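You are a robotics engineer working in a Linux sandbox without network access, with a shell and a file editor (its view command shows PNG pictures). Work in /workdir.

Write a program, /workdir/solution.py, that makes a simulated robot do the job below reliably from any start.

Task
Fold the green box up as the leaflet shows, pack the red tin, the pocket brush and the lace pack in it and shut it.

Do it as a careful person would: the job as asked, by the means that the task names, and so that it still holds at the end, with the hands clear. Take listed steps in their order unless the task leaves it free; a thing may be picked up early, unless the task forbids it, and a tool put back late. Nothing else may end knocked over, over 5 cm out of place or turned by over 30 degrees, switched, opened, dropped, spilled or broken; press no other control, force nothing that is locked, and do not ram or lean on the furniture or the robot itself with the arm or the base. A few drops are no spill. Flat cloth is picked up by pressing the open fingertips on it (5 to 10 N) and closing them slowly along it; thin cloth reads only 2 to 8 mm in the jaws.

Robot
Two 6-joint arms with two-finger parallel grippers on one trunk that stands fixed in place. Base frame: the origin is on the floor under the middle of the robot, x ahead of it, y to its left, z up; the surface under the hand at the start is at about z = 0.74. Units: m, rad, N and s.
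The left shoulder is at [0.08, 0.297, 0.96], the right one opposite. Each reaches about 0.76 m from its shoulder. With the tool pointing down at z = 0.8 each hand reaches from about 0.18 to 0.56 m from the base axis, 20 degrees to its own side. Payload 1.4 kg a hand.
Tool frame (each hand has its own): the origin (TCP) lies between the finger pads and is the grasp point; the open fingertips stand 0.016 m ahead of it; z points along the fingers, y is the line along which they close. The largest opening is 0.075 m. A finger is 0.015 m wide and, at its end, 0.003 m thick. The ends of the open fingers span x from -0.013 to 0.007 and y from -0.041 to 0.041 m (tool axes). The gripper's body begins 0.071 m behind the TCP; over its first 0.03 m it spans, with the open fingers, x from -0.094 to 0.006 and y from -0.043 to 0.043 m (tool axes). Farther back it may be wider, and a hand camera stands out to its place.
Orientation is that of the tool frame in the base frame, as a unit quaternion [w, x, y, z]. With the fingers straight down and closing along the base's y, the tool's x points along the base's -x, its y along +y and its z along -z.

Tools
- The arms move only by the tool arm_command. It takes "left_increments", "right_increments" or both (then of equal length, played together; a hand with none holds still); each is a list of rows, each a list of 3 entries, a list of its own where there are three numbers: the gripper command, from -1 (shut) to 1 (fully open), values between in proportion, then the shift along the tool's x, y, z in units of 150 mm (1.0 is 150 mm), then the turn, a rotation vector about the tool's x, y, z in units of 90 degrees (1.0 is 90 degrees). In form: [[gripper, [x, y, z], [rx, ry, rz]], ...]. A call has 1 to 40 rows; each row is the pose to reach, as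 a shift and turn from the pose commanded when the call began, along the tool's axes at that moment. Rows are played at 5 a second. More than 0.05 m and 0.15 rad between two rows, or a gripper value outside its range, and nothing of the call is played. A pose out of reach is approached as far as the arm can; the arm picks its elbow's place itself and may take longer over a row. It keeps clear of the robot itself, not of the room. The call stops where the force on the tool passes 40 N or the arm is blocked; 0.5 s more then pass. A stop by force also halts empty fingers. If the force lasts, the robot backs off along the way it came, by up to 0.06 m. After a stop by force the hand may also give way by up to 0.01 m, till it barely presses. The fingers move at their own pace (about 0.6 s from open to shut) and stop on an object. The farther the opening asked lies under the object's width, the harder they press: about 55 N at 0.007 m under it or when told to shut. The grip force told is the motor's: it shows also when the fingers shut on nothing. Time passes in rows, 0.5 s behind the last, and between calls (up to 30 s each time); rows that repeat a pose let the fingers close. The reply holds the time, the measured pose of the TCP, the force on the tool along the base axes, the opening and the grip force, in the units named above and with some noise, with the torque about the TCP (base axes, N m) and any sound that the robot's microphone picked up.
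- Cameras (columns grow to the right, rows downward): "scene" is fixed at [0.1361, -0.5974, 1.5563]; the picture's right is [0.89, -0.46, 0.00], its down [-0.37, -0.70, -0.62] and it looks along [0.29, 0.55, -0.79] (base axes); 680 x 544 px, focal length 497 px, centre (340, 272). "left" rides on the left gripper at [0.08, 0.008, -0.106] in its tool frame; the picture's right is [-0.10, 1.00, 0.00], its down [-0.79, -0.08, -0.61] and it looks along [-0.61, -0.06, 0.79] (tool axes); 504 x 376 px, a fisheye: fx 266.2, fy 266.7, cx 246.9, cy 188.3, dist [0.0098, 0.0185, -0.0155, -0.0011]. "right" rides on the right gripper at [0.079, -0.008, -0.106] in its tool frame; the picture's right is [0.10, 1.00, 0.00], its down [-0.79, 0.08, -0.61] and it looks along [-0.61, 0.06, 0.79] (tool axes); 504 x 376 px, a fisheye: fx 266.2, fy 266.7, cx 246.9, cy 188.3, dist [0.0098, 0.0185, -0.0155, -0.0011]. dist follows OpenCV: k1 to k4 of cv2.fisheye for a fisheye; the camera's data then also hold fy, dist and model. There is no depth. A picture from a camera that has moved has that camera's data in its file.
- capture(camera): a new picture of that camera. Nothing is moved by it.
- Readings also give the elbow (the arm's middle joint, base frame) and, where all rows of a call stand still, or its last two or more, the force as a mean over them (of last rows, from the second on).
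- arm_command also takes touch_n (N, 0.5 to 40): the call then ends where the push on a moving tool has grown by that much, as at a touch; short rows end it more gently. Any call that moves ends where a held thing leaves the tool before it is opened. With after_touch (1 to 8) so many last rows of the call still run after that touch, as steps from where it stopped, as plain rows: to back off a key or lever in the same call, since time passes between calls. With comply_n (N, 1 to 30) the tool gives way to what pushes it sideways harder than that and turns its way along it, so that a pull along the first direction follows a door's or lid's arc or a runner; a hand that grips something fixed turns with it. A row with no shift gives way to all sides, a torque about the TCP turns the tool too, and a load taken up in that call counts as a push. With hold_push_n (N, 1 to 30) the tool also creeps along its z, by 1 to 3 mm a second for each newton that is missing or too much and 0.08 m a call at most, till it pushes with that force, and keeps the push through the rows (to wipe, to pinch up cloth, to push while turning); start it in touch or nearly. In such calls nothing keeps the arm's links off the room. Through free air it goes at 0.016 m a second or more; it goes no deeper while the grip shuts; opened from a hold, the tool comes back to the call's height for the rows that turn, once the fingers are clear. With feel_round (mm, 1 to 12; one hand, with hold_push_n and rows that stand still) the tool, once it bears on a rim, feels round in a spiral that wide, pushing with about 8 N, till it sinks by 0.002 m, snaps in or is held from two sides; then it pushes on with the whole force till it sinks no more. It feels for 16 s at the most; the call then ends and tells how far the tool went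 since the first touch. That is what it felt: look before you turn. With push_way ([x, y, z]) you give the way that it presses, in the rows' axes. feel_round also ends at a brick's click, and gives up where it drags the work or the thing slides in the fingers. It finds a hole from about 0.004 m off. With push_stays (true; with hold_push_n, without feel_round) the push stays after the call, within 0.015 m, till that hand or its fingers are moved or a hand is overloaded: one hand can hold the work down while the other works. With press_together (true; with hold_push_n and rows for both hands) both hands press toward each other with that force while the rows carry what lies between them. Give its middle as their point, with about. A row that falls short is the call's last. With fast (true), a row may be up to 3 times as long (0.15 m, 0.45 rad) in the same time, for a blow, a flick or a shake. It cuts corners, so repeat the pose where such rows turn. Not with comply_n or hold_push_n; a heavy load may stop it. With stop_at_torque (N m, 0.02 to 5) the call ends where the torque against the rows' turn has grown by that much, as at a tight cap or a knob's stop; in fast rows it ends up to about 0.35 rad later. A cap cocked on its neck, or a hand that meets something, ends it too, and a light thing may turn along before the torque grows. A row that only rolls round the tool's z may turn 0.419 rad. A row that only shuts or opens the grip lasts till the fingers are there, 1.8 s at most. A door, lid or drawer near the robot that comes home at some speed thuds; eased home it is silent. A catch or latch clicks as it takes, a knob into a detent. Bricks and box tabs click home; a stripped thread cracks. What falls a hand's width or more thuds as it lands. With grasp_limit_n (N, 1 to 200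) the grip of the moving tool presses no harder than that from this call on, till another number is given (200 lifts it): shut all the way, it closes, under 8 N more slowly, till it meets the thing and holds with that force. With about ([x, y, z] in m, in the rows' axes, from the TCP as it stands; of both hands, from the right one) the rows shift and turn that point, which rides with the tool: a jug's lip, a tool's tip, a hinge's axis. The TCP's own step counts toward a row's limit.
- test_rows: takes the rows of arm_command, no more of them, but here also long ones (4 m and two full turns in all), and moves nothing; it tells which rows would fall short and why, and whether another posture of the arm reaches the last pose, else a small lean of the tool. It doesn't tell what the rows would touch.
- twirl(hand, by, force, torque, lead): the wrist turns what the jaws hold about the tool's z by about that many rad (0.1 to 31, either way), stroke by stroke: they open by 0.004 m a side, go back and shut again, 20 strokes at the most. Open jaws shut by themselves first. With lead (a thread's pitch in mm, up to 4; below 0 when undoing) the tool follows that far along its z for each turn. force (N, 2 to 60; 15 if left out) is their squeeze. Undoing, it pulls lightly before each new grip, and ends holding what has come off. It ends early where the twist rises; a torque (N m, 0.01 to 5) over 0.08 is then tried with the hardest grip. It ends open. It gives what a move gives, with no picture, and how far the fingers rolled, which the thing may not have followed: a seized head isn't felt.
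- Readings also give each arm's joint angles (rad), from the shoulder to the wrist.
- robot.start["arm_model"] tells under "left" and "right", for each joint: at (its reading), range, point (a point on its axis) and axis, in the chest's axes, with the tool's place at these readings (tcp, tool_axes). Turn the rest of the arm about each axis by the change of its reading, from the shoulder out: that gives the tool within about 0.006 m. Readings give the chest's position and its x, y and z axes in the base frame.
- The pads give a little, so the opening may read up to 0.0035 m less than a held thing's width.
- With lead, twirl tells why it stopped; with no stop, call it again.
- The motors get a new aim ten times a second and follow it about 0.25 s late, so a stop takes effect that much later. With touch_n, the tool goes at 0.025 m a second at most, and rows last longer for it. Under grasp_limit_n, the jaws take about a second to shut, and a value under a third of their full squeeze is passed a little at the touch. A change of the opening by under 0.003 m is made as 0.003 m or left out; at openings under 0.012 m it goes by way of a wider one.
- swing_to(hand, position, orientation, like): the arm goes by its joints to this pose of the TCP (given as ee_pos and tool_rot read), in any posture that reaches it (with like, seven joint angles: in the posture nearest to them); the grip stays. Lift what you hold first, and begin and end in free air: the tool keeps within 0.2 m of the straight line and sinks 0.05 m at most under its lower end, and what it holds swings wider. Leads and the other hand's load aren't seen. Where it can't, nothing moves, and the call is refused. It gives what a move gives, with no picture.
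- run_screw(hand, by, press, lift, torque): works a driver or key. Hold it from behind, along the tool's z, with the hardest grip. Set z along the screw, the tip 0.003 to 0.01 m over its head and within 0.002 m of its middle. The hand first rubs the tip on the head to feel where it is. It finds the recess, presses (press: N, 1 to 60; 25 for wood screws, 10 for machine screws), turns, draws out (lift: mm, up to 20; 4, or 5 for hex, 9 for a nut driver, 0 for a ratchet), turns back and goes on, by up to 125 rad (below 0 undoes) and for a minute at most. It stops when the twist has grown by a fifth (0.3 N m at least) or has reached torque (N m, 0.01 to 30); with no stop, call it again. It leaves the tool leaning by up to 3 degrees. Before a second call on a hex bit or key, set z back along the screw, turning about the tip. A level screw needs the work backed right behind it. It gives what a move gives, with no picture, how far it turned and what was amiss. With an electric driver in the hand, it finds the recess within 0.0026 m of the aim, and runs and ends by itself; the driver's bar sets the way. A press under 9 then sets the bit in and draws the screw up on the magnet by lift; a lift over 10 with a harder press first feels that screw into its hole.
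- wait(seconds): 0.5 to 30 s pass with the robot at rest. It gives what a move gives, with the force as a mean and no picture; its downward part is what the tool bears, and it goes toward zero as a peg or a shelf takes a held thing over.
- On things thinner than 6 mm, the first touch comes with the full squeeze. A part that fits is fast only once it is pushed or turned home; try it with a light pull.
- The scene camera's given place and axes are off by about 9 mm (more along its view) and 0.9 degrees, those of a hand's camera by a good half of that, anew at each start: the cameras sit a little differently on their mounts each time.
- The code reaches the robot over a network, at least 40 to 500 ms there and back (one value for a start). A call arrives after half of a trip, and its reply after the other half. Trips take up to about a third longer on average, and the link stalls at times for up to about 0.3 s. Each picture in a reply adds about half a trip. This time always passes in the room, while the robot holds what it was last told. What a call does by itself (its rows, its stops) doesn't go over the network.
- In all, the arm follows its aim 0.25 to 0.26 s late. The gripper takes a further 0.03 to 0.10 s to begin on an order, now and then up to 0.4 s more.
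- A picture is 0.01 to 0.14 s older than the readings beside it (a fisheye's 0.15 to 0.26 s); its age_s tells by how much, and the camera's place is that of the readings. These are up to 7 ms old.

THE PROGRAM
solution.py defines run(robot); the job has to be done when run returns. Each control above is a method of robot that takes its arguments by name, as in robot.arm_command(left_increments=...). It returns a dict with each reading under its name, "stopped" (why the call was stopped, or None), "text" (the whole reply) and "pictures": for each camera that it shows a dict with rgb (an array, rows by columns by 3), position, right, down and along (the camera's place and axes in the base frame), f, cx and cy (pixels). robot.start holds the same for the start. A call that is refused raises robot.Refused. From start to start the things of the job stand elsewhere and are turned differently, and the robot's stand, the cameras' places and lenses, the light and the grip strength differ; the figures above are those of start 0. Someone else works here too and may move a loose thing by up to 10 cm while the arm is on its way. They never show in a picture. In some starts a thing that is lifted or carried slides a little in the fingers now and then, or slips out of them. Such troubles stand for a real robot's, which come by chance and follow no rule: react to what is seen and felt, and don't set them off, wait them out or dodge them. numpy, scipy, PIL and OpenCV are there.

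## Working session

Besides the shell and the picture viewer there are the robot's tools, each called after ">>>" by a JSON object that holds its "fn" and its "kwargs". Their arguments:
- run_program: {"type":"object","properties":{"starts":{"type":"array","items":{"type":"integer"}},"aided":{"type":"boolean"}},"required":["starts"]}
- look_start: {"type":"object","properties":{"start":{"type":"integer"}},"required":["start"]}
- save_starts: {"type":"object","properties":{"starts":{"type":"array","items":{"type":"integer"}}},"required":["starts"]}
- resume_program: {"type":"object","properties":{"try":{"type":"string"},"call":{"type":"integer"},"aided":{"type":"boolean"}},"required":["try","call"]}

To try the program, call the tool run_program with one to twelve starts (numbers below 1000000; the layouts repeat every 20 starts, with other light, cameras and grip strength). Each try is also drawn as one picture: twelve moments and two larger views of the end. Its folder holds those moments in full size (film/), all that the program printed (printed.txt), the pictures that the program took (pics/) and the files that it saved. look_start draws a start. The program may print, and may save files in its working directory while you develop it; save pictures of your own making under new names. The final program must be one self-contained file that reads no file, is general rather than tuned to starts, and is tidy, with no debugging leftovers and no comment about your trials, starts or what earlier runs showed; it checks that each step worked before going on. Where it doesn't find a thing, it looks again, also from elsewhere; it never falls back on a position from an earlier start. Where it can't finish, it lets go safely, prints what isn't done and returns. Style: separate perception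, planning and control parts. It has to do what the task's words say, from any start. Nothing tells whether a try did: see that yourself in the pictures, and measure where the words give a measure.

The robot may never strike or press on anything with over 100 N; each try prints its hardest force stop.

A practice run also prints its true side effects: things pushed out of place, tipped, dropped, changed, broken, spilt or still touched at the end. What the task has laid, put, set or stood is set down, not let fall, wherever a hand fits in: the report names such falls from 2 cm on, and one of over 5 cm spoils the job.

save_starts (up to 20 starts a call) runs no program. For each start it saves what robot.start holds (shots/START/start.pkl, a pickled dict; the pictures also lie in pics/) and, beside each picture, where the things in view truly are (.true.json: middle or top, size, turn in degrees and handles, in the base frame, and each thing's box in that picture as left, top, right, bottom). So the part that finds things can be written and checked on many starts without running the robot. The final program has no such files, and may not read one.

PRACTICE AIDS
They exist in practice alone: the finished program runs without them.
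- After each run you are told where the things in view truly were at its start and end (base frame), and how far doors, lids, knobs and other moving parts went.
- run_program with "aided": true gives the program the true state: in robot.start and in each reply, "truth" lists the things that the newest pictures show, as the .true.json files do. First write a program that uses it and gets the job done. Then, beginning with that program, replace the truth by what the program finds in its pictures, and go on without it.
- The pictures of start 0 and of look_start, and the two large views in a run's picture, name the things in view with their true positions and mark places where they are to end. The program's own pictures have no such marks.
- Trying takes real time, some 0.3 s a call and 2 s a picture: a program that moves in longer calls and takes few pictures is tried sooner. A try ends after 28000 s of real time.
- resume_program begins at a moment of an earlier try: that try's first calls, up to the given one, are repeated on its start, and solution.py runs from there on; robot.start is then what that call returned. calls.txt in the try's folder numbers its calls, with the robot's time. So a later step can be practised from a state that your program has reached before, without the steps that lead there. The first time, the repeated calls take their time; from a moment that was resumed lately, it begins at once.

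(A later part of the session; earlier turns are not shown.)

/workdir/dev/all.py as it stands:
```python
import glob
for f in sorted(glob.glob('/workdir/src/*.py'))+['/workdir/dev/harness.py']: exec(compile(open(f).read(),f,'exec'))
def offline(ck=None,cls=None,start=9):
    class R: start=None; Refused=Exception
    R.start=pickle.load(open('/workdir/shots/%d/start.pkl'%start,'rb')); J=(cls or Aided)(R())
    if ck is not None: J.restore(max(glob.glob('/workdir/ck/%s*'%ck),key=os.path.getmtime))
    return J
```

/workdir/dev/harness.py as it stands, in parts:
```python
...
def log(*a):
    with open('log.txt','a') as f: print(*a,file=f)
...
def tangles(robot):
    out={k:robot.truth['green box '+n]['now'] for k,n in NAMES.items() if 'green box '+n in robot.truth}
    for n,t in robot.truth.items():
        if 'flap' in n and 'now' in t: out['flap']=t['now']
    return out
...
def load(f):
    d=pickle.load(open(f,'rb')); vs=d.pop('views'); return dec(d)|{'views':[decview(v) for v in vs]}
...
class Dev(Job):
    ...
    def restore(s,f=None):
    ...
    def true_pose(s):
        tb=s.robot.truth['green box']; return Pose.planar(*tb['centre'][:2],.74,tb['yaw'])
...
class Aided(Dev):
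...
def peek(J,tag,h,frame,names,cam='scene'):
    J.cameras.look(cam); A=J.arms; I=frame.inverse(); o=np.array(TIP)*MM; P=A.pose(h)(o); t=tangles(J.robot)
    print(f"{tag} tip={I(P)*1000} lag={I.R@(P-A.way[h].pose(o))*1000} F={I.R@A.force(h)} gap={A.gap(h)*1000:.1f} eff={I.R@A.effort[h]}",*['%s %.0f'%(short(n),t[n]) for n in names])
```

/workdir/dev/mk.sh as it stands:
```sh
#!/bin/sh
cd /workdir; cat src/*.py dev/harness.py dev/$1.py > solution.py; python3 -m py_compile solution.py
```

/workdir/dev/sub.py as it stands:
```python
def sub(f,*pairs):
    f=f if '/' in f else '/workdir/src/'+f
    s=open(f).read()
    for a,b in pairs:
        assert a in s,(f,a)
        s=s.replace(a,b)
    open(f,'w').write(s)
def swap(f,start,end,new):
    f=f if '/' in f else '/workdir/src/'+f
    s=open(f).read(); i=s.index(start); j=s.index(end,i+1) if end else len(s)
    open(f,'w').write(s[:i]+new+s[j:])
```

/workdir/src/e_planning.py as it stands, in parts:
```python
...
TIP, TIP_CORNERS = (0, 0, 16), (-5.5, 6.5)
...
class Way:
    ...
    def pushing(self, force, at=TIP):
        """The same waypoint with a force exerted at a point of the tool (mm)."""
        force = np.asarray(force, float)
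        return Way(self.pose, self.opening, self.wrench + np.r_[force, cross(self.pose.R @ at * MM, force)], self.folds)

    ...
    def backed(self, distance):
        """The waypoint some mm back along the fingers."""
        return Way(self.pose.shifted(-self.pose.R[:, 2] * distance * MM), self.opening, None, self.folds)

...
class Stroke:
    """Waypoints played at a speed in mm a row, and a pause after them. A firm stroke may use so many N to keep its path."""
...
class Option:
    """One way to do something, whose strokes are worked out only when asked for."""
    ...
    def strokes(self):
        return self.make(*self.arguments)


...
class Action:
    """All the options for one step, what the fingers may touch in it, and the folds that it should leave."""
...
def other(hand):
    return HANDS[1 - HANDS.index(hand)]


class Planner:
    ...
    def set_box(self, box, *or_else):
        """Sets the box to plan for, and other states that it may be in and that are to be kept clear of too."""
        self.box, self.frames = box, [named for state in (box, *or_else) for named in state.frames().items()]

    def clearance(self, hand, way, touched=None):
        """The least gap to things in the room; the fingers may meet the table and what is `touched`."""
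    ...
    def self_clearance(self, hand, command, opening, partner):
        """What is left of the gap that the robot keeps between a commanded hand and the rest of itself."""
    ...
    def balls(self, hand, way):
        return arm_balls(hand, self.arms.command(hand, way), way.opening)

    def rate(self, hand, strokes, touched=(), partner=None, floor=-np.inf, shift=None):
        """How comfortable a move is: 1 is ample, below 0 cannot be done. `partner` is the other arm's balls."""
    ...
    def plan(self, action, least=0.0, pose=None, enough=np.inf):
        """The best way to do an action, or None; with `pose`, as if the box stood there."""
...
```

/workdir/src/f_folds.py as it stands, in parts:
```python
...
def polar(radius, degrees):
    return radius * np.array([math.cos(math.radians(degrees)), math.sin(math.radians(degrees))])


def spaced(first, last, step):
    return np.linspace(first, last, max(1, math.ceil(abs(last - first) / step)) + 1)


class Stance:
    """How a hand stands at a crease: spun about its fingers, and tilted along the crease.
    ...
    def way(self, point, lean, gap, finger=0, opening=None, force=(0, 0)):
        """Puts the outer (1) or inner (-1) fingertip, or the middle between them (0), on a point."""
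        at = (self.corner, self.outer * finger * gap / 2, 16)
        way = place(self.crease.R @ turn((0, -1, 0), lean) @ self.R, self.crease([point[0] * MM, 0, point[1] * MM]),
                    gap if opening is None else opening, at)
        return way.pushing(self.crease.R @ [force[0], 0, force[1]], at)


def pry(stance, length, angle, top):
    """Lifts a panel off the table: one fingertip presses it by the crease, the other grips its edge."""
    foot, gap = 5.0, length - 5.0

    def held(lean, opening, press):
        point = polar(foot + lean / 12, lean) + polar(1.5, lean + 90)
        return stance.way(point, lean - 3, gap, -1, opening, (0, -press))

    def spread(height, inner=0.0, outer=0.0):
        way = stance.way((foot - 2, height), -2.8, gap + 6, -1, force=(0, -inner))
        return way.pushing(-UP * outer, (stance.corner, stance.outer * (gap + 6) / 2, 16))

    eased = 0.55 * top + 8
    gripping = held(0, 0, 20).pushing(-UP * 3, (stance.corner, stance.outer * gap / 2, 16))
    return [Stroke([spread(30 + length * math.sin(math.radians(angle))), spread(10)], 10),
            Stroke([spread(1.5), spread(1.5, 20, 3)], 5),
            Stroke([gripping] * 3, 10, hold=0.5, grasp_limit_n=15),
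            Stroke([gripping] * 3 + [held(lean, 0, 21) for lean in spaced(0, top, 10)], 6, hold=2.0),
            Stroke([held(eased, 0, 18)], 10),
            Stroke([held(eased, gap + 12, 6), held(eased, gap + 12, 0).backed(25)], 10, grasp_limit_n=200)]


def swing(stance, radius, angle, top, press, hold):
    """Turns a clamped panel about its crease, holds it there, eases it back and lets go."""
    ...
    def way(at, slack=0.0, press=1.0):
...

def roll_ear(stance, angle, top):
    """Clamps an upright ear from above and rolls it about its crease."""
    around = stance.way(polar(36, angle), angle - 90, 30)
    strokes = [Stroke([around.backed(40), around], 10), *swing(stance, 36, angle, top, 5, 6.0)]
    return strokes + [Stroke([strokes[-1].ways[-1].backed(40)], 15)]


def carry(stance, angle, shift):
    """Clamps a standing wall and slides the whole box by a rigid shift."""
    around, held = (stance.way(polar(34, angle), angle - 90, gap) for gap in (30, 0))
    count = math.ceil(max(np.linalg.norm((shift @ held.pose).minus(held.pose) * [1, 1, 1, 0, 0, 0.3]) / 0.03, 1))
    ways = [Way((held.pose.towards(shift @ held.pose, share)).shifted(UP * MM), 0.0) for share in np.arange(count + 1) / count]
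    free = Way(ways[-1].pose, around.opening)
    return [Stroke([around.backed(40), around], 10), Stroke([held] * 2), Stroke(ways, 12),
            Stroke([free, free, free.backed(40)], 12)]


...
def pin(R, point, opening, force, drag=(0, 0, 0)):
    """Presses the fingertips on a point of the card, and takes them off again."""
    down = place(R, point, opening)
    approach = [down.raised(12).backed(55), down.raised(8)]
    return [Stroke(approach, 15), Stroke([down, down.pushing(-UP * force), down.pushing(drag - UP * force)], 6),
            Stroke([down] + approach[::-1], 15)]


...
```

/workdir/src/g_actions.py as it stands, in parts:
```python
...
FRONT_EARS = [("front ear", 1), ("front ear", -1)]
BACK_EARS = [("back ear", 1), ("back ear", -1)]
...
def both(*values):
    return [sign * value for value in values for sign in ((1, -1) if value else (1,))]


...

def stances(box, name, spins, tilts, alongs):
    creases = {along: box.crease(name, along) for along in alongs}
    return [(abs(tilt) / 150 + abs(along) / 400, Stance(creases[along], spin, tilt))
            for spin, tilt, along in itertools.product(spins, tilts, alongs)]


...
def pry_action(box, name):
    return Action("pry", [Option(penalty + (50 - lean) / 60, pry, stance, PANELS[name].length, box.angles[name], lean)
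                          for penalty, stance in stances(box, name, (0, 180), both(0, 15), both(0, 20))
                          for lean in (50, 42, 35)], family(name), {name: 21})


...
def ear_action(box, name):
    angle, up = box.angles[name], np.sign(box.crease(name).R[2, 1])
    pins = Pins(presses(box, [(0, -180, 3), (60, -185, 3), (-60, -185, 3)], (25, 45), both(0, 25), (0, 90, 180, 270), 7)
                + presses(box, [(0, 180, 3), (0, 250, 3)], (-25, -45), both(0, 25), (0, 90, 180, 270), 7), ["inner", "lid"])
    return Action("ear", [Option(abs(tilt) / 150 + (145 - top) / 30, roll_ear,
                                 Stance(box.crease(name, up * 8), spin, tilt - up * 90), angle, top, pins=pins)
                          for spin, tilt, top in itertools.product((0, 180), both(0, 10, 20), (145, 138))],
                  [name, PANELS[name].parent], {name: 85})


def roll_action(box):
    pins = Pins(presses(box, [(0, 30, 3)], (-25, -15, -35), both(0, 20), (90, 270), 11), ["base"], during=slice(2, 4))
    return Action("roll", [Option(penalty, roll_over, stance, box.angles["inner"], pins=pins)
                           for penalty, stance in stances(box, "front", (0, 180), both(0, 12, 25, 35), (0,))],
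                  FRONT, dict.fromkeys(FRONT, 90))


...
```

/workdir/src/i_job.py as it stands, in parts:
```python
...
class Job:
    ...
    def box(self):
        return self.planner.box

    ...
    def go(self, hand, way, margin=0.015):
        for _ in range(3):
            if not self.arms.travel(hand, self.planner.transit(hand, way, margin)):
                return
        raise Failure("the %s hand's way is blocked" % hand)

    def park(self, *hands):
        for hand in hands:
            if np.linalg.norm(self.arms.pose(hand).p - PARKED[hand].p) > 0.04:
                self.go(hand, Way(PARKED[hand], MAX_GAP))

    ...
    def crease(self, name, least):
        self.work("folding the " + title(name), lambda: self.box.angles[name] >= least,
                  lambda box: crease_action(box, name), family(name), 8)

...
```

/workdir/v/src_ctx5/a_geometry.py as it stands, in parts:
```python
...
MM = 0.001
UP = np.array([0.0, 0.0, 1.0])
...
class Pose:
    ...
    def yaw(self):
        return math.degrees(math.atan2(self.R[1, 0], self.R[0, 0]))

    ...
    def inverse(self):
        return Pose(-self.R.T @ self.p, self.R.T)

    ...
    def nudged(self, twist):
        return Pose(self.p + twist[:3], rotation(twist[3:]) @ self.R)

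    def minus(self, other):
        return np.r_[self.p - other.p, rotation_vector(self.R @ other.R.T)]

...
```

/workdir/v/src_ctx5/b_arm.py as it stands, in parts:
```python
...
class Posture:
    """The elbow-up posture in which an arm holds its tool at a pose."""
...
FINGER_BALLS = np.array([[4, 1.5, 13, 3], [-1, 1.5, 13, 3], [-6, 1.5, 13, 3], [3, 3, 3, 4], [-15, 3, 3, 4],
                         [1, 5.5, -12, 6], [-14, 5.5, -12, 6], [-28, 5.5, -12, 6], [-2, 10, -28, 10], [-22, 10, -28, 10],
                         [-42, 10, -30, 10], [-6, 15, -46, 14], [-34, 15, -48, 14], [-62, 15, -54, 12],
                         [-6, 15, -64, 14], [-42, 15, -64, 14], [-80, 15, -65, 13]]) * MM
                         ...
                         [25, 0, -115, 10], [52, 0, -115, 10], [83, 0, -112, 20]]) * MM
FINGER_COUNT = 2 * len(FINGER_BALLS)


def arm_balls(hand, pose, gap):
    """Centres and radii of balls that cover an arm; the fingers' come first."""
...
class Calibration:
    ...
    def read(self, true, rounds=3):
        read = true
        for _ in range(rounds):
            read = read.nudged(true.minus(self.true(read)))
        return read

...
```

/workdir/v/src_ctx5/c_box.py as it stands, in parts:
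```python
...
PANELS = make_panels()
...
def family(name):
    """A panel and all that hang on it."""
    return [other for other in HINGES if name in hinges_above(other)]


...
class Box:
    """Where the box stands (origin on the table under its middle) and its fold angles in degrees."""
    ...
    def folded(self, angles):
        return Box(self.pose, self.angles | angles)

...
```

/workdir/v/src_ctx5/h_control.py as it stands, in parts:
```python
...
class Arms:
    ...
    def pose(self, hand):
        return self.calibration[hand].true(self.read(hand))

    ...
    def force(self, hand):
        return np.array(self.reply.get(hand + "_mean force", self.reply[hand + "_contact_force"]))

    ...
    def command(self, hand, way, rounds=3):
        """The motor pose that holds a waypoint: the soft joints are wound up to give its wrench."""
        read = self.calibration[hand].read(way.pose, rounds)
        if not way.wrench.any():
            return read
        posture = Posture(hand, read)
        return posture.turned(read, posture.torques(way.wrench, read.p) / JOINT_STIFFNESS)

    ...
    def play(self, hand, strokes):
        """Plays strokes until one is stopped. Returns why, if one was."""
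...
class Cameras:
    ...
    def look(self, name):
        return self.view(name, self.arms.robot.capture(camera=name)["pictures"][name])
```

>>> {"fn": "resume_program", "kwargs": {"try": "049_start1", "call": 329, "aided": true}}

```text
start 1: the program ran to its end; ended at 702 s after 25 calls; force stops 0; side effects: none; picture: runs/053_start1/film.png
truly, at the start (base frame, m): green box middle [0.428, -0.223, 0.741], turned 145.0 degrees; red tin middle [0.513, 0.211, 0.757], turned -119.0 degrees; green box inside top [0.427, -0.224, 0.743], turned 145.0 degrees; pocket brush middle [0.588, 0.17, 0.758], turned -119.0 degrees; lace pack middle [0.658, 0.132, 0.756], turned -119.0 degrees; green box right side middle [0.329, -0.154, 0.741], turned to 0.0 degrees (shut 90.0, open 0.0); green box right front ear middle [0.391, -0.066, 0.741], turned to -0.0 degrees (shut 90.0, open 0.0); green box right back ear middle [0.268, -0.242, 0.741], turned to 0.0 degrees (shut 90.0, open 0.0); green box front wall middle [0.492, -0.132, 0.741], turned to -0.0 degrees (shut 90.0, open 0.0); green box back wall middle [0.365, -0.314, 0.741], turned to -0.0 degrees (shut 90.0, open 0.0); green box right lid wing middle [0.212, -0.34, 0.741], turned to 0.0 degrees (shut 90.0, open 0.0); green box wall top middle [0.51, -0.106, 0.741], turned to -0.0 degrees (shut 90.0, open 0.0); green box inner wall middle [0.529, -0.08, 0.741], turned to -0.0 degrees (shut 90.0, open 0.0); green box lid middle [0.304, -0.4, 0.741], turned to -0.0 degrees (shut 90.0, open 0.0); green box left side middle [0.527, -0.292, 0.741], turned to -0.0 degrees (shut 90.0, open 0.0); green box left front ear middle [0.589, -0.204, 0.741], turned to -0.0 degrees (shut 90.0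, open 0.0)
truly, at the end (base frame, m): green box middle [0.383, -0.211, 0.742], turned -163.0 degrees; red tin middle [0.513, 0.211, 0.757], turned -119.0 degrees; green box inside top [0.383, -0.212, 0.743], turned -163.0 degrees; pocket brush middle [0.588, 0.17, 0.758], turned -119.0 degrees; lace pack middle [0.658, 0.132, 0.756], turned -119.0 degrees; green box right front ear middle [0.299, -0.151, 0.771], turned to 84.7 degrees (shut 90.0, open 0.0); green box left front ear middle [0.426, -0.114, 0.776], turned to 85.2 degrees (shut 90.0, open 0.0); green box right side middle [0.295, -0.237, 0.771], turned to 88.9 degrees (shut 90.0, open 0.0); green box front wall middle [0.351, -0.105, 0.742], turned to -0.0 degrees (shut 90.0, open 0.0); green box left side middle [0.476, -0.183, 0.77], turned to 77.6 degrees (shut 90.0, open 0.0); green box wall top middle [0.341, -0.074, 0.742], turned to -0.0 degrees (shut 90.0, open 0.0); green box right back ear middle [0.346, -0.306, 0.771], turned to 84.6 degrees (shut 90.0, open 0.0); green box left back ear middle [0.472, -0.268, 0.776], turned to 84.6 degrees (shut 90.0, open 0.0); green box inner wall middle [0.332, -0.043, 0.742], turned to 0.0 degrees (shut 90.0, open 0.0); green box back wall middle [0.415, -0.317, 0.741], turned to 0.0 degrees (shut 90.0, open 0.0); green box lid middle [0.445, -0.418, 0.741], turned to 0.0 degrees (shut 90.0, open 0.0)
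truly, parts that move: green box right side turns from 90 (shut) to 0 (open) degrees: 0 at the start, 0 to 151 on the way, 88.9 at the end; green box right front ear turns from 90 (shut) to 0 (open) degrees: -0 at the start, -38.7 to 144.9 on the way, 84.7 at the end; green box right back ear turns from 90 (shut) to 0 (open) degrees: 0 at the start, -39 to 144.7 on the way, 84.6 at the end; green box front wall turns from 90 (shut) to 0 (open) degrees: -0 at the start, -0.4 to 2.4 on the way, -0 at the end; green box back wall turns from 90 (shut) to 0 (open) degrees: -0 at the start, -2.7 to 0.2 on the way, 0 at the end; green box right lid wing turns from 90 (shut) to 0 (open) degrees: 0 at the start, 0 to 0.4 on the way, 0.4 at the end; green box wall top turns from 90 (shut) to 0 (open) degrees: -0 at the start, -0.2 to -0 on the way, -0 at the end; green box inner wall turns from 90 (shut) to 0 (open) degrees: -0 at the start, -0 to 0.3 on the way, 0 at the end
nearest ck /workdir/ck/669.3_0.210_0.452_0.986_0.371_-0.232_0.908.pkl
down tip=[32.8 -4.1  0.1] lag=[ 1.2  2.2 -1.7] F=[-1.7 -0.8 23.2] gap=56.6 eff=[0. 0. 0.] in 0
   tips [61.   2.2 -2.3  4.5  2.2 -0.7]
grip tip=[34.5 -5.1  0.2] lag=[ 3.9  1.2 -1.7] F=[ 1.7 -0.3 20.2] gap=45.9 eff=[0. 0. 0.] in 0
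   tips [57.4  1.2 -2.2 11.5  1.2 -0.8]
rock tip=[20.3 -5.1  2.7] lag=[-10.4   1.1  -3.7] F=[ 0.7 -2.5 18.4] gap=14.1 eff=[0. 0. 0.] in 0
   tips [27.4  1.1  1.4 13.4  1.2  0.6]
rock tip=[14.2 -4.2  2.8] lag=[-14.6   2.1 -12.8] F=[ 0.8 -3.9 14.4] gap=0.0 eff=[0. 0. 0.] in 0
   tips [14.8  2.1  1.2 14.8  2.1  1.2]
rock tip=[11.  -4.8  3. ] lag=[-13.1   1.5 -21.2] F=[ 2.9 -2.2 11. ] gap=0.0 eff=[0. 0. 0.] in 0
   tips [12.1  1.5  1.5 12.1  1.5  1.5]
354 t702 o32 drag r r1.00 p0.06#16:  | at (378,-221,195) d [1.8 2.4] 0.3
```

```bash
cd /workdir; cat > dev/x2.py <<'E'
def pry2(stance,length,press,outer,first,limit,foot,top=13):
    gap=length-foot
    def held(lean, opening, press):
        point = polar(foot + lean / 12, lean) + polar(1.5, lean + 90)
        return stance.way(point, lean - 3, gap, -1, opening, (0, -press))
    oc=(stance.corner, stance.outer * gap / 2, 16)
    def spread(height, inner=0.0, outer=0.0):
        return stance.way((foot - 2, height), -2.8, gap + 6, -1, force=(0, -inner)).pushing(-UP * outer, oc)
    g=held(0,0,press).pushing(-UP*outer,oc)
    S=[Stroke([spread(30), spread(10)], 10),Stroke([spread(1.5), spread(1.5, press, outer)], 5)]
    if first: S+=[Stroke([g]*3,10,hold=.5,grasp_limit_n=first),Stroke([held(2,0,press)]*3,10,hold=.5,grasp_limit_n=limit)]
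    else: S+=[Stroke([g]*3,10,hold=.5,grasp_limit_n=limit),Stroke([g]*3,10)]
    return S+[Stroke([held(l,0,press+1) for l in (5,top)],6),Stroke([held(0,0,press),held(0,gap+12,6),held(0,gap+12,0).backed(25)],10,grasp_limit_n=200)]
def run(robot):
    J=Aided(robot); J.restore(); A=J.arms; h='right'; J.park('left')
    for name,spin,tilt,*par in [('inner',0,-15,20,3,0,15,5),('inner',0,-15,27,3,0,15,5),('inner',0,-15,20,3,7,15,5),('inner',0,-15,26,0,0,13,3),('inner',0,-15,26,3,7,14,3),('inner',0,-15,26,0,0,11,2),
                                ('inner',0,0,20,3,0,15,5),('inner',0,15,20,3,0,15,5),('inner',180,-15,20,3,0,15,5),('inner',180,0,20,3,0,15,5)]:
        J.cameras.look('scene'); J.planner.set_box(Box(J.true_pose().nudged(J.off),J.box.angles)); fr=J.box.crease(name)
        st=Stance(fr,spin,tilt); S=pry2(st,PANELS[name].length,*par); r=J.planner.rate(h,S,family(name)); o='%s r%.1f '%((spin,tilt,*par),r)
        if r<0: print(o); continue
        J.go(h,S[0].ways[0])
        for part in (S[:2],S[2:3],S[3:4],S[4:5]):
            A.play(h,part); P=fr.inverse()@A.pose(h); g=A.gap(h); T=P([[st.corner*MM,st.outer*g/2,.016],[st.corner*MM,-st.outer*g/2,.016]])*1000
            o+='| o%.1f,%.1f i%.1f,%.1f F%.0f '%(T[0,0],T[0,2],T[1,0],T[1,2],A.reply[h+'_finger_force'])
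        J.cameras.look('scene'); print(o,'ang %.0f'%tangles(J.robot)[name]); A.play(h,S[5:])
E
sh dev/mk.sh x2
```

```text
(no output)
```

>>> {"fn": "resume_program", "kwargs": {"try": "049_start1", "call": 329, "aided": true}}

```text
start 1: the program ran to its end; ended at 804 s after 86 calls; force stops 2, the hardest at 51 N; side effects: none; picture: runs/054_start1/film.png
truly, at the start (base frame, m): green box middle [0.428, -0.223, 0.741], turned 145.0 degrees; red tin middle [0.513, 0.211, 0.757], turned -119.0 degrees; green box inside top [0.427, -0.224, 0.743], turned 145.0 degrees; pocket brush middle [0.588, 0.17, 0.758], turned -119.0 degrees; lace pack middle [0.658, 0.132, 0.756], turned -119.0 degrees; green box right side middle [0.329, -0.154, 0.741], turned to 0.0 degrees (shut 90.0, open 0.0); green box right front ear middle [0.391, -0.066, 0.741], turned to -0.0 degrees (shut 90.0, open 0.0); green box right back ear middle [0.268, -0.242, 0.741], turned to 0.0 degrees (shut 90.0, open 0.0); green box front wall middle [0.492, -0.132, 0.741], turned to -0.0 degrees (shut 90.0, open 0.0); green box back wall middle [0.365, -0.314, 0.741], turned to -0.0 degrees (shut 90.0, open 0.0); green box right lid wing middle [0.212, -0.34, 0.741], turned to 0.0 degrees (shut 90.0, open 0.0); green box wall top middle [0.51, -0.106, 0.741], turned to -0.0 degrees (shut 90.0, open 0.0); green box inner wall middle [0.529, -0.08, 0.741], turned to -0.0 degrees (shut 90.0, open 0.0); green box lid middle [0.304, -0.4, 0.741], turned to -0.0 degrees (shut 90.0, open 0.0); green box left side middle [0.527, -0.292, 0.741], turned to -0.0 degrees (shut 90.0, open 0.0); green box left front ear middle [0.589, -0.204, 0.741], turned to -0.0 degrees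 (shut 90.0, open 0.0)
truly, at the end (base frame, m): green box middle [0.361, -0.15, 0.742], turned -162.0 degrees; red tin middle [0.513, 0.211, 0.757], turned -119.0 degrees; green box inside top [0.362, -0.152, 0.743], turned -162.0 degrees; pocket brush middle [0.588, 0.17, 0.758], turned -119.0 degrees; lace pack middle [0.658, 0.132, 0.756], turned -119.0 degrees; green box wall top middle [0.317, -0.014, 0.742], turned to -0.0 degrees (shut 90.0, open 0.0); green box inner wall middle [0.308, 0.017, 0.741], turned to 0.0 degrees (shut 90.0, open 0.0); green box front wall middle [0.327, -0.045, 0.742], turned to 0.0 degrees (shut 90.0, open 0.0); green box left front ear middle [0.402, -0.052, 0.776], turned to 84.5 degrees (shut 90.0, open 0.0); green box right front ear middle [0.277, -0.092, 0.771], turned to 84.2 degrees (shut 90.0, open 0.0); green box left side middle [0.454, -0.12, 0.77], turned to 77.6 degrees (shut 90.0, open 0.0); green box right side middle [0.274, -0.178, 0.771], turned to 88.9 degrees (shut 90.0, open 0.0); green box left back ear middle [0.452, -0.206, 0.776], turned to 83.8 degrees (shut 90.0, open 0.0); green box right back ear middle [0.326, -0.247, 0.771], turned to 84.1 degrees (shut 90.0, open 0.0); green box back wall middle [0.395, -0.255, 0.741], turned to -0.0 degrees (shut 90.0, open 0.0); goods board middle [0.579, 0.175, 0.744], turned -119.0 degrees
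truly, parts that move: green box right side turns from 90 (shut) to 0 (open) degrees: 0 at the start, 0 to 88.9 on the way, 88.9 at the end; green box right front ear turns from 90 (shut) to 0 (open) degrees: -0 at the start, -0 to 84.8 on the way, 84.2 at the end; green box right back ear turns from 90 (shut) to 0 (open) degrees: 0 at the start, 0 to 84.6 on the way, 84.1 at the end; green box front wall turns from 90 (shut) to 0 (open) degrees: -0 at the start, -0.1 to -0 on the way, 0 at the end; green box back wall turns from 90 (shut) to 0 (open) degrees: -0 at the start, -0 to -0 on the way, -0 at the end; green box right lid wing turns from 90 (shut) to 0 (open) degrees: 0 at the start, 0 to 0 on the way, 0 at the end; green box wall top turns from 90 (shut) to 0 (open) degrees: -0 at the start, -0.3 to 0.2 on the way, -0 at the end; green box inner wall turns from 90 (shut) to 0 (open) degrees: -0 at the start, -0 to 10.4 on the way, 0 at the end
nearest ck /workdir/ck/669.3_0.210_0.452_0.986_0.371_-0.232_0.908.pkl
(0, -15, 20, 3, 0, 15, 5) r1.0 | o61.0,-2.3 i4.4,-0.7 F0 | o57.9,-2.2 i13.1,-0.8 F10 | o57.9,-2.2 i13.1,-0.8 F10 | o41.4,4.2 i11.7,-0.4 F0  ang 0
(0, -15, 27, 3, 0, 15, 5) r0.7 | o56.8,-4.0 i0.6,-2.4 F0 | o53.2,-3.9 i23.6,-3.9 F5 | o47.6,-1.7 i35.0,-1.8 F7 | o37.1,-1.4 i37.1,-1.4 F8  ang 0
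(0, -15, 20, 3, 7, 15, 5) r1.0 | o62.3,-2.1 i5.0,-0.5 F0 | o58.8,-2.0 i10.7,-0.5 F5 | o58.5,-0.9 i11.1,-0.2 F12 | o55.7,8.5 i8.9,0.9 F12  ang 10
(0, -15, 26, 0, 0, 13, 3) r1.0 | o61.4,-3.5 i1.5,-1.9 F0 | o57.1,-2.6 i10.1,-1.2 F10 | o57.1,-2.6 i10.1,-1.2 F10 | o27.6,0.9 i8.6,-1.5 F0  ang 0
(0, -15, 26, 3, 7, 14, 3) r0.9 | o60.1,2.2 i1.3,4.2 F0 | o55.2,-4.2 i10.4,-2.7 F7 | o54.3,-3.3 i9.5,-2.3 F12 | o37.1,1.9 i10.3,-1.9 F0  ang 0
(0, -15, 26, 0, 0, 11, 2) r0.7 | o59.4,-0.6 i-0.2,0.2 F0 | o54.0,-0.8 i22.9,-1.0 F5 | o48.9,-0.1 i31.9,-0.3 F6 | o33.1,-1.2 i33.1,-1.2 F2  ang 0
(0, 0, 20, 3, 0, 15, 5) r1.0 | o61.2,-2.2 i5.1,-0.3 F0 | o59.1,-2.2 i7.0,-0.3 F15 | o58.9,-2.2 i7.2,-0.3 F14 | o56.1,8.7 i4.9,1.2 F14  ang 10
(0, 15, 20, 3, 0, 15, 5) r1.0 | o61.4,-2.5 i4.2,-0.8 F0 | o59.3,-2.5 i10.5,-0.8 F10 | o59.3,-2.5 i10.5,-0.8 F9 | o57.3,8.3 i9.0,1.0 F9  ang 10
(180, -15, 20, 3, 0, 15, 5) r-1.0 
(180, 0, 20, 3, 0, 15, 5) r-1.0
```

```bash
cd /workdir; python3 - <<'E'
exec(open('dev/sub.py').read())
sub('f_folds.py',('''        way = stance.way((foot - 2, height), -2.8, gap + 6, -1, force=(0, -inner))
        return way.pushing(-UP * outer, (stance.corner, stance.outer * (gap + 6) / 2, 16))''','''        way = stance.way((foot - 2, height), -2.7, gap + 8, -1, force=(0, -inner))
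        return way.pushing(-UP * outer, (stance.corner, stance.outer * (gap + 8) / 2, 16))'''),
('''            Stroke([gripping] * 3, 10, hold=0.5, grasp_limit_n=15),
            Stroke([gripping] * 3 + [held(lean, 0, 21) for lean in spaced(0, top, 10)], 6, hold=2.0),''','''            Stroke([gripping] * 3, 10, hold=0.5, grasp_limit_n=7), Stroke([held(2, 0, 21)] * 3, 10, hold=0.5, grasp_limit_n=16),
            Stroke([held(lean, 0, 21) for lean in spaced(2, top, 10)], 6, hold=2.0),'''))
sub('g_actions.py',('''def stances(box, name, spins, tilts, alongs):
    creases = {along: box.crease(name, along) for along in alongs}
    return [(abs(tilt) / 150 +''','''def stances(box, name, spins, tilts, alongs, per_degree=1 / 150):
    creases = {along: box.crease(name, along) for along in alongs}
    return [(abs(tilt) * per_degree +'''),('''(0, 180), both(0, 15), both(0, 20))
                          for lean in (50, 42, 35)]''','''(0, 180), both(0, 7, 15), both(0, 20), 1 / 32)
                          for lean in (50, 42, 35)]'''))
E
ls ck | wc -l; cat > dev/a8.py <<'E'
exec(open('/workdir/dev/all.py').read())
def byn(run,n):
    t=[l.split()[1][1:] for l in open('/workdir/runs/%s/log.txt'%run) if l.startswith('%d t'%n)][0]
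    for f in glob.glob('/workdir/ck/*'):
        if abs(float(os.path.basename(f).split('_')[0])-float(t))<1 and pickle.load(open(f,'rb'))['n']==n:
            J=offline(); J.restore(f); return J
def detail(J,plan):
    P=J.planner; h=plan.hand
    for i,s in enumerate(plan.strokes):
        for w in s.ways[::max(1,len(s.ways)//5)]+s.ways[-1:]:
            c=J.arms.command(h,w); p=Posture(h,c); print(i,'margin %.2f clear %.0f self %.0f'%(p.margin,1000*P.clearance(h,w,plan.action.touched),1000*P.self_clearance(h,c,w.opening,None)),np.degrees(p.joints))
if __name__=='__main__':
  J=byn('049_start1',272); plan=J.planner.plan(ear_action(J.box,('front ear',-1)),.05); print(plan.rating,plan.option.penalty); detail(J,plan); print(J.box.pose.inverse()(plan.pin[1].ways[0].pose.p)*1000)
E
python3 dev/a8.py
```

```text
144
0.7365731688543563 0.06666666666666667
0 margin 0.28 clear 89 self 217 [ 19.2  37.7  90.5  51.6  12.6 102.2]
0 margin 0.26 clear 51 self 216 [ 20.2  41.7  93.6  44.3  12.6 103.1]
0 margin 0.26 clear 51 self 216 [ 20.2  41.7  93.6  44.3  12.6 103.1]
1 margin 0.26 clear 51 self 210 [ 20.2  43.2  94.5  44.6  10.2 103.2]
1 margin 0.60 clear 50 self 197 [20.5 49.1 83.5 53.8  9.7 68.9]
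1 margin 0.46 clear 54 self 170 [22.3 54.3 73.8 61.4  7.1 36.5]
1 margin 0.41 clear 58 self 172 [25.  56.8 69.3 64.8  3.2  5.4]
1 margin 0.44 clear 55 self 202 [ 27.8  55.3  72.   62.8  -0.8 -25.4]
1 margin 0.51 clear 50 self 205 [ 29.4  52.5  77.3  58.7  -2.9 -46.5]
2 margin 0.48 clear 50 self 203 [ 29.4  51.2  76.6  60.6  -4.3 -46.4]
2 margin 0.43 clear 53 self 208 [ 28.6  52.8  73.6  63.3  -2.9 -35.3]
2 margin 0.39 clear 55 self 202 [ 27.8  54.1  71.2  65.4  -1.3 -24.4]
2 margin 0.37 clear 56 self 189 [ 26.8  55.   69.5  66.8   0.4 -13.6]
2 margin 0.36 clear 58 self 178 [25.8 55.5 68.7 67.5  2.2 -2.9]
2 margin 0.36 clear 58 self 172 [24.8 55.4 68.8 67.4  4.1  7.8]
2 margin 0.36 clear 58 self 172 [24.8 55.4 68.8 67.4  4.1  7.8]
2 margin 0.36 clear 58 self 172 [24.8 55.4 68.8 67.4  4.1  7.8]
2 margin 0.36 clear 58 self 172 [24.8 55.4 68.8 67.4  4.1  7.8]
2 margin 0.36 clear 58 self 172 [24.8 55.4 68.8 67.4  4.1  7.8]
3 margin 0.21 clear 92 self 192 [24.7 54.6 61.1 76.   4.1  7.7]
3 margin 0.21 clear 92 self 192 [24.7 54.6 61.1 76.   4.1  7.7]
[  -0.  -186.8   17.5]
```

```bash
cd /workdir; cat > dev/x2.py <<'E'
def run(robot):
    J=Aided(robot); J.restore(); A=J.arms; name=('front ear',-1)
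    plan=J.planner.plan(ear_action(J.box,name),.05); h=plan.hand; g=other(h); S=plan.strokes; fr=J.box.pose; t0=J.true_pose()
    J.park(h); J.go(g,plan.pin[0].ways[0]); A.play(g,plan.pin[:2]); J.go(h,S[0].ways[0])
    def pk(tag):
        peek(J,tag,h,fr,[name,('side',-1)]); d=t0.inverse()@J.true_pose(); print('    box',d.p[:2]*1000,'%.1f'%d.yaw(),'rot',np.degrees(fr.R.T@A.pose(h).minus(A.way[h].pose)[3:]),'pin',fr.inverse()(A.pose(g)(np.array(TIP)*MM))*1000,fr.R.T@A.force(g))
    A.play(h,S[:1]); pk('around'); J.cameras.look(h)
    W=S[1].ways
    for part in (W[:2],W[2:4],W[4:7],W[7:10],W[10:]):
        A.play(h,[Stroke(part,11)]); pk('roll'); J.cameras.look(h)
E
sh dev/mk.sh x2
```

```text
(no output)
```

>>> {"fn": "resume_program", "kwargs": {"try": "049_start1", "call": 272, "aided": true}}

```text
start 1: the program ran to its end; ended at 565 s after 23 calls; force stops 0; side effects: wj box inner is still touched; wj box left front ear is still touched; wj box left side is still touched; picture: runs/055_start1/film.png
truly, at the start (base frame, m): green box middle [0.428, -0.223, 0.741], turned 145.0 degrees; red tin middle [0.513, 0.211, 0.757], turned -119.0 degrees; green box inside top [0.427, -0.224, 0.743], turned 145.0 degrees; pocket brush middle [0.588, 0.17, 0.758], turned -119.0 degrees; lace pack middle [0.658, 0.132, 0.756], turned -119.0 degrees; green box right side middle [0.329, -0.154, 0.741], turned to 0.0 degrees (shut 90.0, open 0.0); green box right front ear middle [0.391, -0.066, 0.741], turned to -0.0 degrees (shut 90.0, open 0.0); green box right back ear middle [0.268, -0.242, 0.741], turned to 0.0 degrees (shut 90.0, open 0.0); green box front wall middle [0.492, -0.132, 0.741], turned to -0.0 degrees (shut 90.0,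 open 0.0); green box back wall middle [0.365, -0.314, 0.741], turned to -0.0 degrees (shut 90.0, open 0.0); green box right lid wing middle [0.212, -0.34, 0.741], turned to 0.0 degrees (shut 90.0, open 0.0); green box wall top middle [0.51, -0.106, 0.741], turned to -0.0 degrees (shut 90.0, open 0.0); green box inner wall middle [0.529, -0.08, 0.741], turned to -0.0 degrees (shut 90.0, open 0.0); green box lid middle [0.304, -0.4, 0.741], turned to -0.0 degrees (shut 90.0, open 0.0); green box left side middle [0.527, -0.292, 0.741], turned to -0.0 degrees (shut 90.0, open 0.0); green box left front ear middle [0.589, -0.204, 0.741], turned to -0.0 degrees (shut 90.0, open 0.0)
truly, at the end (base frame, m): green box middle [0.419, -0.222, 0.744], turned -139.0 degrees; red tin middle [0.513, 0.211, 0.757], turned -119.0 degrees; green box inside top [0.42, -0.223, 0.746], turned -139.0 degrees; pocket brush middle [0.588, 0.17, 0.758], turned -119.0 degrees; lace pack middle [0.658, 0.132, 0.756], turned -119.0 degrees; green box left front ear middle [0.429, -0.127, 0.774], turned to 119.1 degrees (shut 90.0, open 0.0); green box inner wall middle [0.304, -0.09, 0.741], turned to 0.0 degrees (shut 90.0, open 0.0); green box wall top middle [0.325, -0.114, 0.742], turned to -0.0 degrees (shut 90.0, open 0.0); green box left side middle [0.49, -0.158, 0.773], turned to 82.6 degrees (shut 90.0, open 0.0); green box front wall middle [0.346, -0.138, 0.741], turned to 1.9 degrees (shut 90.0, open 0.0); green box right front ear middle [0.318, -0.201, 0.771], turned to 84.9 degrees (shut 90.0, open 0.0); green box left back ear middle [0.521, -0.238, 0.779], turned to 84.7 degrees (shut 90.0, open 0.0); green box right side middle [0.349, -0.281, 0.773], turned to 89.1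 degrees (shut 90.0, open 0.0); green box back wall middle [0.491, -0.305, 0.747], turned to -2.2 degrees (shut 90.0, open 0.0); green box right back ear middle [0.424, -0.323, 0.776], turned to 84.7 degrees (shut 90.0, open 0.0); green box left lid wing middle [0.645, -0.316, 0.744], turned to 0.1 degrees (shut 90.0, open 0.0)
truly, parts that move: green box right side turns from 90 (shut) to 0 (open) degrees: 0 at the start, 0 to 151 on the way, 89.1 at the end; green box right front ear turns from 90 (shut) to 0 (open) degrees: -0 at the start, -38.7 to 144.9 on the way, 84.9 at the end; green box right back ear turns from 90 (shut) to 0 (open) degrees: 0 at the start, -39 to 144.7 on the way, 84.7 at the end; green box front wall turns from 90 (shut) to 0 (open) degrees: -0 at the start, -0.4 to 1.9 on the way, 1.9 at the end; green box back wall turns from 90 (shut) to 0 (open) degrees: -0 at the start, -2.3 to 0.2 on the way, -2.2 at the end; green box right lid wing turns from 90 (shut) to 0 (open) degrees: 0 at the start, 0 to 0.4 on the way, 0.4 at the end; green box wall top turns from 90 (shut) to 0 (open) degrees: -0 at the start, -0.1 to -0 on the way, -0 at the end; green box inner wall turns from 90 (shut) to 0 (open) degrees: -0 at the start, -0 to 0.3 on the way, 0 at the end
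nearest ck /workdir/ck/530.4_0.210_0.451_0.986_0.376_-0.253_0.908.pkl
around tip=[-102.7 -112.    41.7] lag=[-1.   1.1  2.9] F=[0.7 0.2 1.3] gap=28.9 eff=[0. 0. 0.] fe- -14 s- 88
    box [0. 0.] -0.0 rot [0.1 0.4 0.1] pin [  -0.8 -181.5    3.6] [-0.3 -0.4  7.9]
roll tip=[ -93.  -110.8   35.4] lag=[ 1.6  3.3 -3.7] F=[ 1.8 -1.2  1.1] gap=1.9 eff=[0. 0. 0.] fe- -3 s- 87
    box [0. 0.] -0.0 rot [ 1.  -0.3 -0.2] pin [  -0.8 -181.5    3.6] [ 1.3 -0.5  7.1]
roll tip=[ -80.5 -109.    35.8] lag=[ 0.2  3.  -3.9] F=[ 3.  -0.3  4.5] gap=2.2 eff=[0. 0. 0.] fe- 19 s- 87
    box [0. 0.] -0.0 rot [ 0.8 -0.2 -0.9] pin [  -0.8 -181.5    3.6] [-0.8 -1.   7.3]
roll tip=[-68.1 -99.6  37.6] lag=[-4.2 -0.3 -2.8] F=[-3.5  0.2  4.6] gap=2.6 eff=[0. 0. 0.] fe- 53 s- 85
    box [0. 0.] -0.0 rot [ 0.7  0.7 -1.5] pin [  -0.8 -181.5    3.6] [-1.  -0.3  6.2]
roll tip=[-63.  -82.6  38.6] lag=[-5.9 -3.3 -2.1] F=[-5.1  0.7  4. ] gap=1.9 eff=[0. 0. 0.] fe- 86 s- 82
    box [0. 0.] -0.0 rot [-0.1  1.3 -1.7] pin [  -0.8 -181.5    3.6] [-0.5 -1.4  5.8]
roll tip=[-82.  -66.7  38.2] lag=[ -9.6 -18.   -1.8] F=[-3.9 -2.9  6.3] gap=2.2 eff=[0. 0. 0.] fe- 119 s- 83
    box [-36.5  16.3] 17.0 rot [-4.4  3.5 -7.1] pin [   3.3 -178.     4.1] [1.2 0.6 5.5]
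```

```bash
cd /workdir; cat > dev/a9.py <<'E'
__name__='x'; exec(open('/workdir/dev/a8.py').read())
J=byn('049_start1',272)
for name in BACK_EARS+FRONT_EARS:
    b=J.box.folded({name:0}); act=ear_action(b,name)
    for i in (0,2,4,10):
        w=act.options[i].strokes[1].ways[0]; c=b.crease(name); P=c.inverse()@w.pose
        print(name,i,'tool x',np.round(P.R[:,0],2).tolist(),'z',np.round(P.R[:,2],2).tolist(),'tip',b.pose.inverse()(w.pose(np.array(TIP)*MM))*1000)
E
python3 dev/a9.py; ls runs/055_start1/pics | tail -8
```

```text
('back ear', 1) 0 tool x [1.0, 0.0, -0.0] z [-0.0, 1.0, -0.0] tip [ 92.1 114.2  39.2]
('back ear', 1) 2 tool x [0.98, -0.17, -0.0] z [0.17, 0.98, -0.0] tip [ 92.1 114.2  39.2]
('back ear', 1) 4 tool x [0.98, 0.17, -0.0] z [-0.17, 0.98, 0.0] tip [ 92.1 114.2  39.2]
('back ear', 1) 10 tool x [-1.0, -0.0, -0.0] z [-0.0, 1.0, -0.0] tip [ 92.1 114.2  39.2]
('back ear', -1) 0 tool x [-1.0, 0.0, -0.0] z [-0.0, -1.0, -0.0] tip [-93.  114.2  39.2]
('back ear', -1) 2 tool x [-0.98, 0.17, -0.0] z [-0.17, -0.98, -0.0] tip [-93.  114.2  39.2]
('back ear', -1) 4 tool x [-0.98, -0.17, -0.0] z [0.17, -0.98, 0.0] tip [-93.  114.2  39.2]
('back ear', -1) 10 tool x [1.0, -0.0, 0.0] z [-0.0, -1.0, -0.0] tip [-93.  114.2  39.2]
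('front ear', 1) 0 tool x [-1.0, 0.0, -0.0] z [-0.0, -1.0, -0.0] tip [  92.1 -114.2   39.2]
('front ear', 1) 2 tool x [-0.98, 0.17, -0.0] z [-0.17, -0.98, -0.0] tip [  92.1 -114.2   39.2]
('front ear', 1) 4 tool x [-0.98, -0.17, -0.0] z [0.17, -0.98, 0.0] tip [  92.1 -114.2   39.2]
('front ear', 1) 10 tool x [1.0, -0.0, 0.0] z [-0.0, -1.0, -0.0] tip [  92.1 -114.2   39.2]
('front ear', -1) 0 tool x [1.0, 0.0, -0.0] z [-0.0, 1.0, -0.0] tip [ -93.  -114.2   39.2]
('front ear', -1) 2 tool x [0.98, -0.17, -0.0] z [0.17, 0.98, -0.0] tip [ -93.  -114.2   39.2]
('front ear', -1) 4 tool x [0.98, 0.17, -0.0] z [-0.17, 0.98, 0.0] tip [ -93.  -114.2   39.2]
('front ear', -1) 10 tool x [-1.0, -0.0, -0.0] z [-0.0, 1.0, -0.0] tip [ -93.  -114.2   39.2]
333_scene.json
333_scene.png
334_right.json
334_right.png
336_scene.json
336_scene.png
337_right.json
337_right.png
```

```bash
cd /workdir; python3 - <<'E'
exec(open('dev/sub.py').read())
swap('f_folds.py','def roll_ear(','def carry(','''def ear_radius(stance):
    """How far from its crease an ear is held, so that the slanted edge of the finger stays clear of the side wall."""
    slant = stance.R @ [-1, 0, -1]
    return max(36.0, 20.5 - 22 * slant[0] / abs(slant[1]))


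def roll_ear(stance, angle, top):
    """Clamps an upright ear from above and rolls it about its crease."""
    around = stance.way(polar(ear_radius(stance), angle), angle - 90, 30)
    strokes = [Stroke([around.backed(40), around], 10), *swing(stance, ear_radius(stance), angle, top, 2, 6.0)]
    return strokes + [Stroke([strokes[-1].ways[-1].backed(40)], 15)]


''')
sub('g_actions.py',('''    return Action("ear", [Option(abs(tilt) / 150 + (145 - top) / 30, roll_ear,
                                 Stance(box.crease(name, up * 8), spin, tilt - up * 90), angle, top, pins=pins)
                          for spin, tilt, top in itertools.product((0, 180), both(0, 10, 20), (145, 138))],
''','''    grips = [(tilt, Stance(box.crease(name, up * 8), spin, tilt - up * 90)) for spin in (0, 180) for tilt in both(0, 10, 20)]
    return Action("ear", [Option(abs(tilt) / 150 + (145 - top) / 30, roll_ear, stance, angle, top, pins=pins)
                          for tilt, stance in grips if ear_radius(stance) < 46 for top in (145, 138)],
'''))
E
cat > dev/a9.py <<'E'
__name__='x'; exec(open('/workdir/dev/a8.py').read())
J=byn('049_start1',465); P=J.planner; A=J.arms
plan=P.plan(roll_action(J.box),.05); print(plan.hand,plan.rating,plan.option.penalty)
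pw=plan.pin[1].ways[-1]
for nm,pp in (('cmd',A.command('right',pw)),('act',A.calibration['right'].read(pw.pose))):
  B=arm_balls('right',pp,0)
  for i in (2,3):
    for w in plan.strokes[i].ways[::4]:
        C=arm_balls('left',A.calibration['left'].read(w.pose),w.opening); D=np.linalg.norm(C[0][:,None]-B[0],axis=-1)-B[1]-C[1][:,None]; k=np.unravel_index(D.argmin(),D.shape)
        print(nm,i,'%.0f'%(D.min()*1000),np.array(k)-len(B[1]),C[0][k[0]]*1000,B[0][k[1]]*1000)
E
python3 dev/a9.py; sed -n '494,512p' runs/049_start1/calls.txt | cut -c1-200; ls runs/049_start1/film; python3 -c "
import pickle;d=pickle.load(open('shots/9/start.pkl','rb'));print(d.keys())"
```

```text
left 1.0 0.16666666666666669
cmd 2 103 [-35 -10] [369.3   7.8 886.9] [ 366.2 -140.5  915.3]
cmd 2 83 [-34 -10] [391.3 -15.5 884.6] [ 366.2 -140.5  915.3]
cmd 2 74 [-35 -24] [364.6 -23.4 852.1] [ 338.1 -120.9  827.1]
cmd 2 59 [-10 -10] [391.8 -31.8 975.5] [ 366.2 -140.5  915.3]
cmd 2 45 [-10 -10] [390.4 -40.4 963. ] [ 366.2 -140.5  915.3]
cmd 2 46 [-10 -10] [391.  -37.4 956.1] [ 366.2 -140.5  915.3]
cmd 3 45 [-10 -10] [391.1 -36.9 954.1] [ 366.2 -140.5  915.3]
cmd 3 50 [-10 -10] [392.  -32.1 954.4] [ 366.2 -140.5  915.3]
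act 2 85 [-38 -27] [372.2   6.3 868. ] [342.1 -98.5 849. ]
act 2 61 [-35 -27] [366.  -14.2 872.4] [342.1 -98.5 849. ]
act 2 48 [-35 -27] [364.6 -23.4 852.1] [342.1 -98.5 849. ]
act 2 39 [-10 -10] [391.8 -31.8 975.5] [ 379.3 -133.7  944.4]
act 2 28 [-10 -10] [390.4 -40.4 963. ] [ 379.3 -133.7  944.4]
act 2 30 [-10 -10] [391.  -37.4 956.1] [ 379.3 -133.7  944.4]
act 3 30 [-10 -10] [391.1 -36.9 954.1] [ 379.3 -133.7  944.4]
act 3 35 [-10 -10] [392.  -32.1 954.4] [ 379.3 -133.7  944.4]
494 1040.1 s arm_command
495 1041.5 s arm_command
496 1042.9 s arm_command
497 1043.7 s arm_command
498 1044.9 s arm_command
499 1045.9 s arm_command
500 1047.5 s arm_command
501 1049.2 s arm_command
502 1052.5 s arm_command
503 1053.6 s arm_command
504 1055.2 s arm_command
505 1058.9 s arm_command
506 1061.3 s arm_command
507 1065.2 s arm_command
508 1067.1 s arm_command
509 1068.7 s arm_command
510 1070.0 s arm_command
511 1071.1 s arm_command
512 1075.3 s arm_command
00_0s.png
01_89s.png
02_184s.png
03_316s.png
04_525s.png
05_695s.png
06_823s.png
07_993s.png
08_1200s.png
09_1341s.png
10_1447s.png
11_1498s.png
dict_keys(['stopped', 'text', 'time_s', 'left_ee_pos', 'left_tool_rot', 'left_contact_force', 'left_torque', 'left_finger_gap', 'left_finger_force', 'left_joint angles', 'left_elbow', 'right_ee_pos', 'right_tool_rot', 'right_contact_force', 'right_torque', 'right_finger_gap', 'right_finger_force', 'right_joint angles', 'right_elbow', 'chest position', 'chest axes', 'pictures', 'arm_model'])
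```

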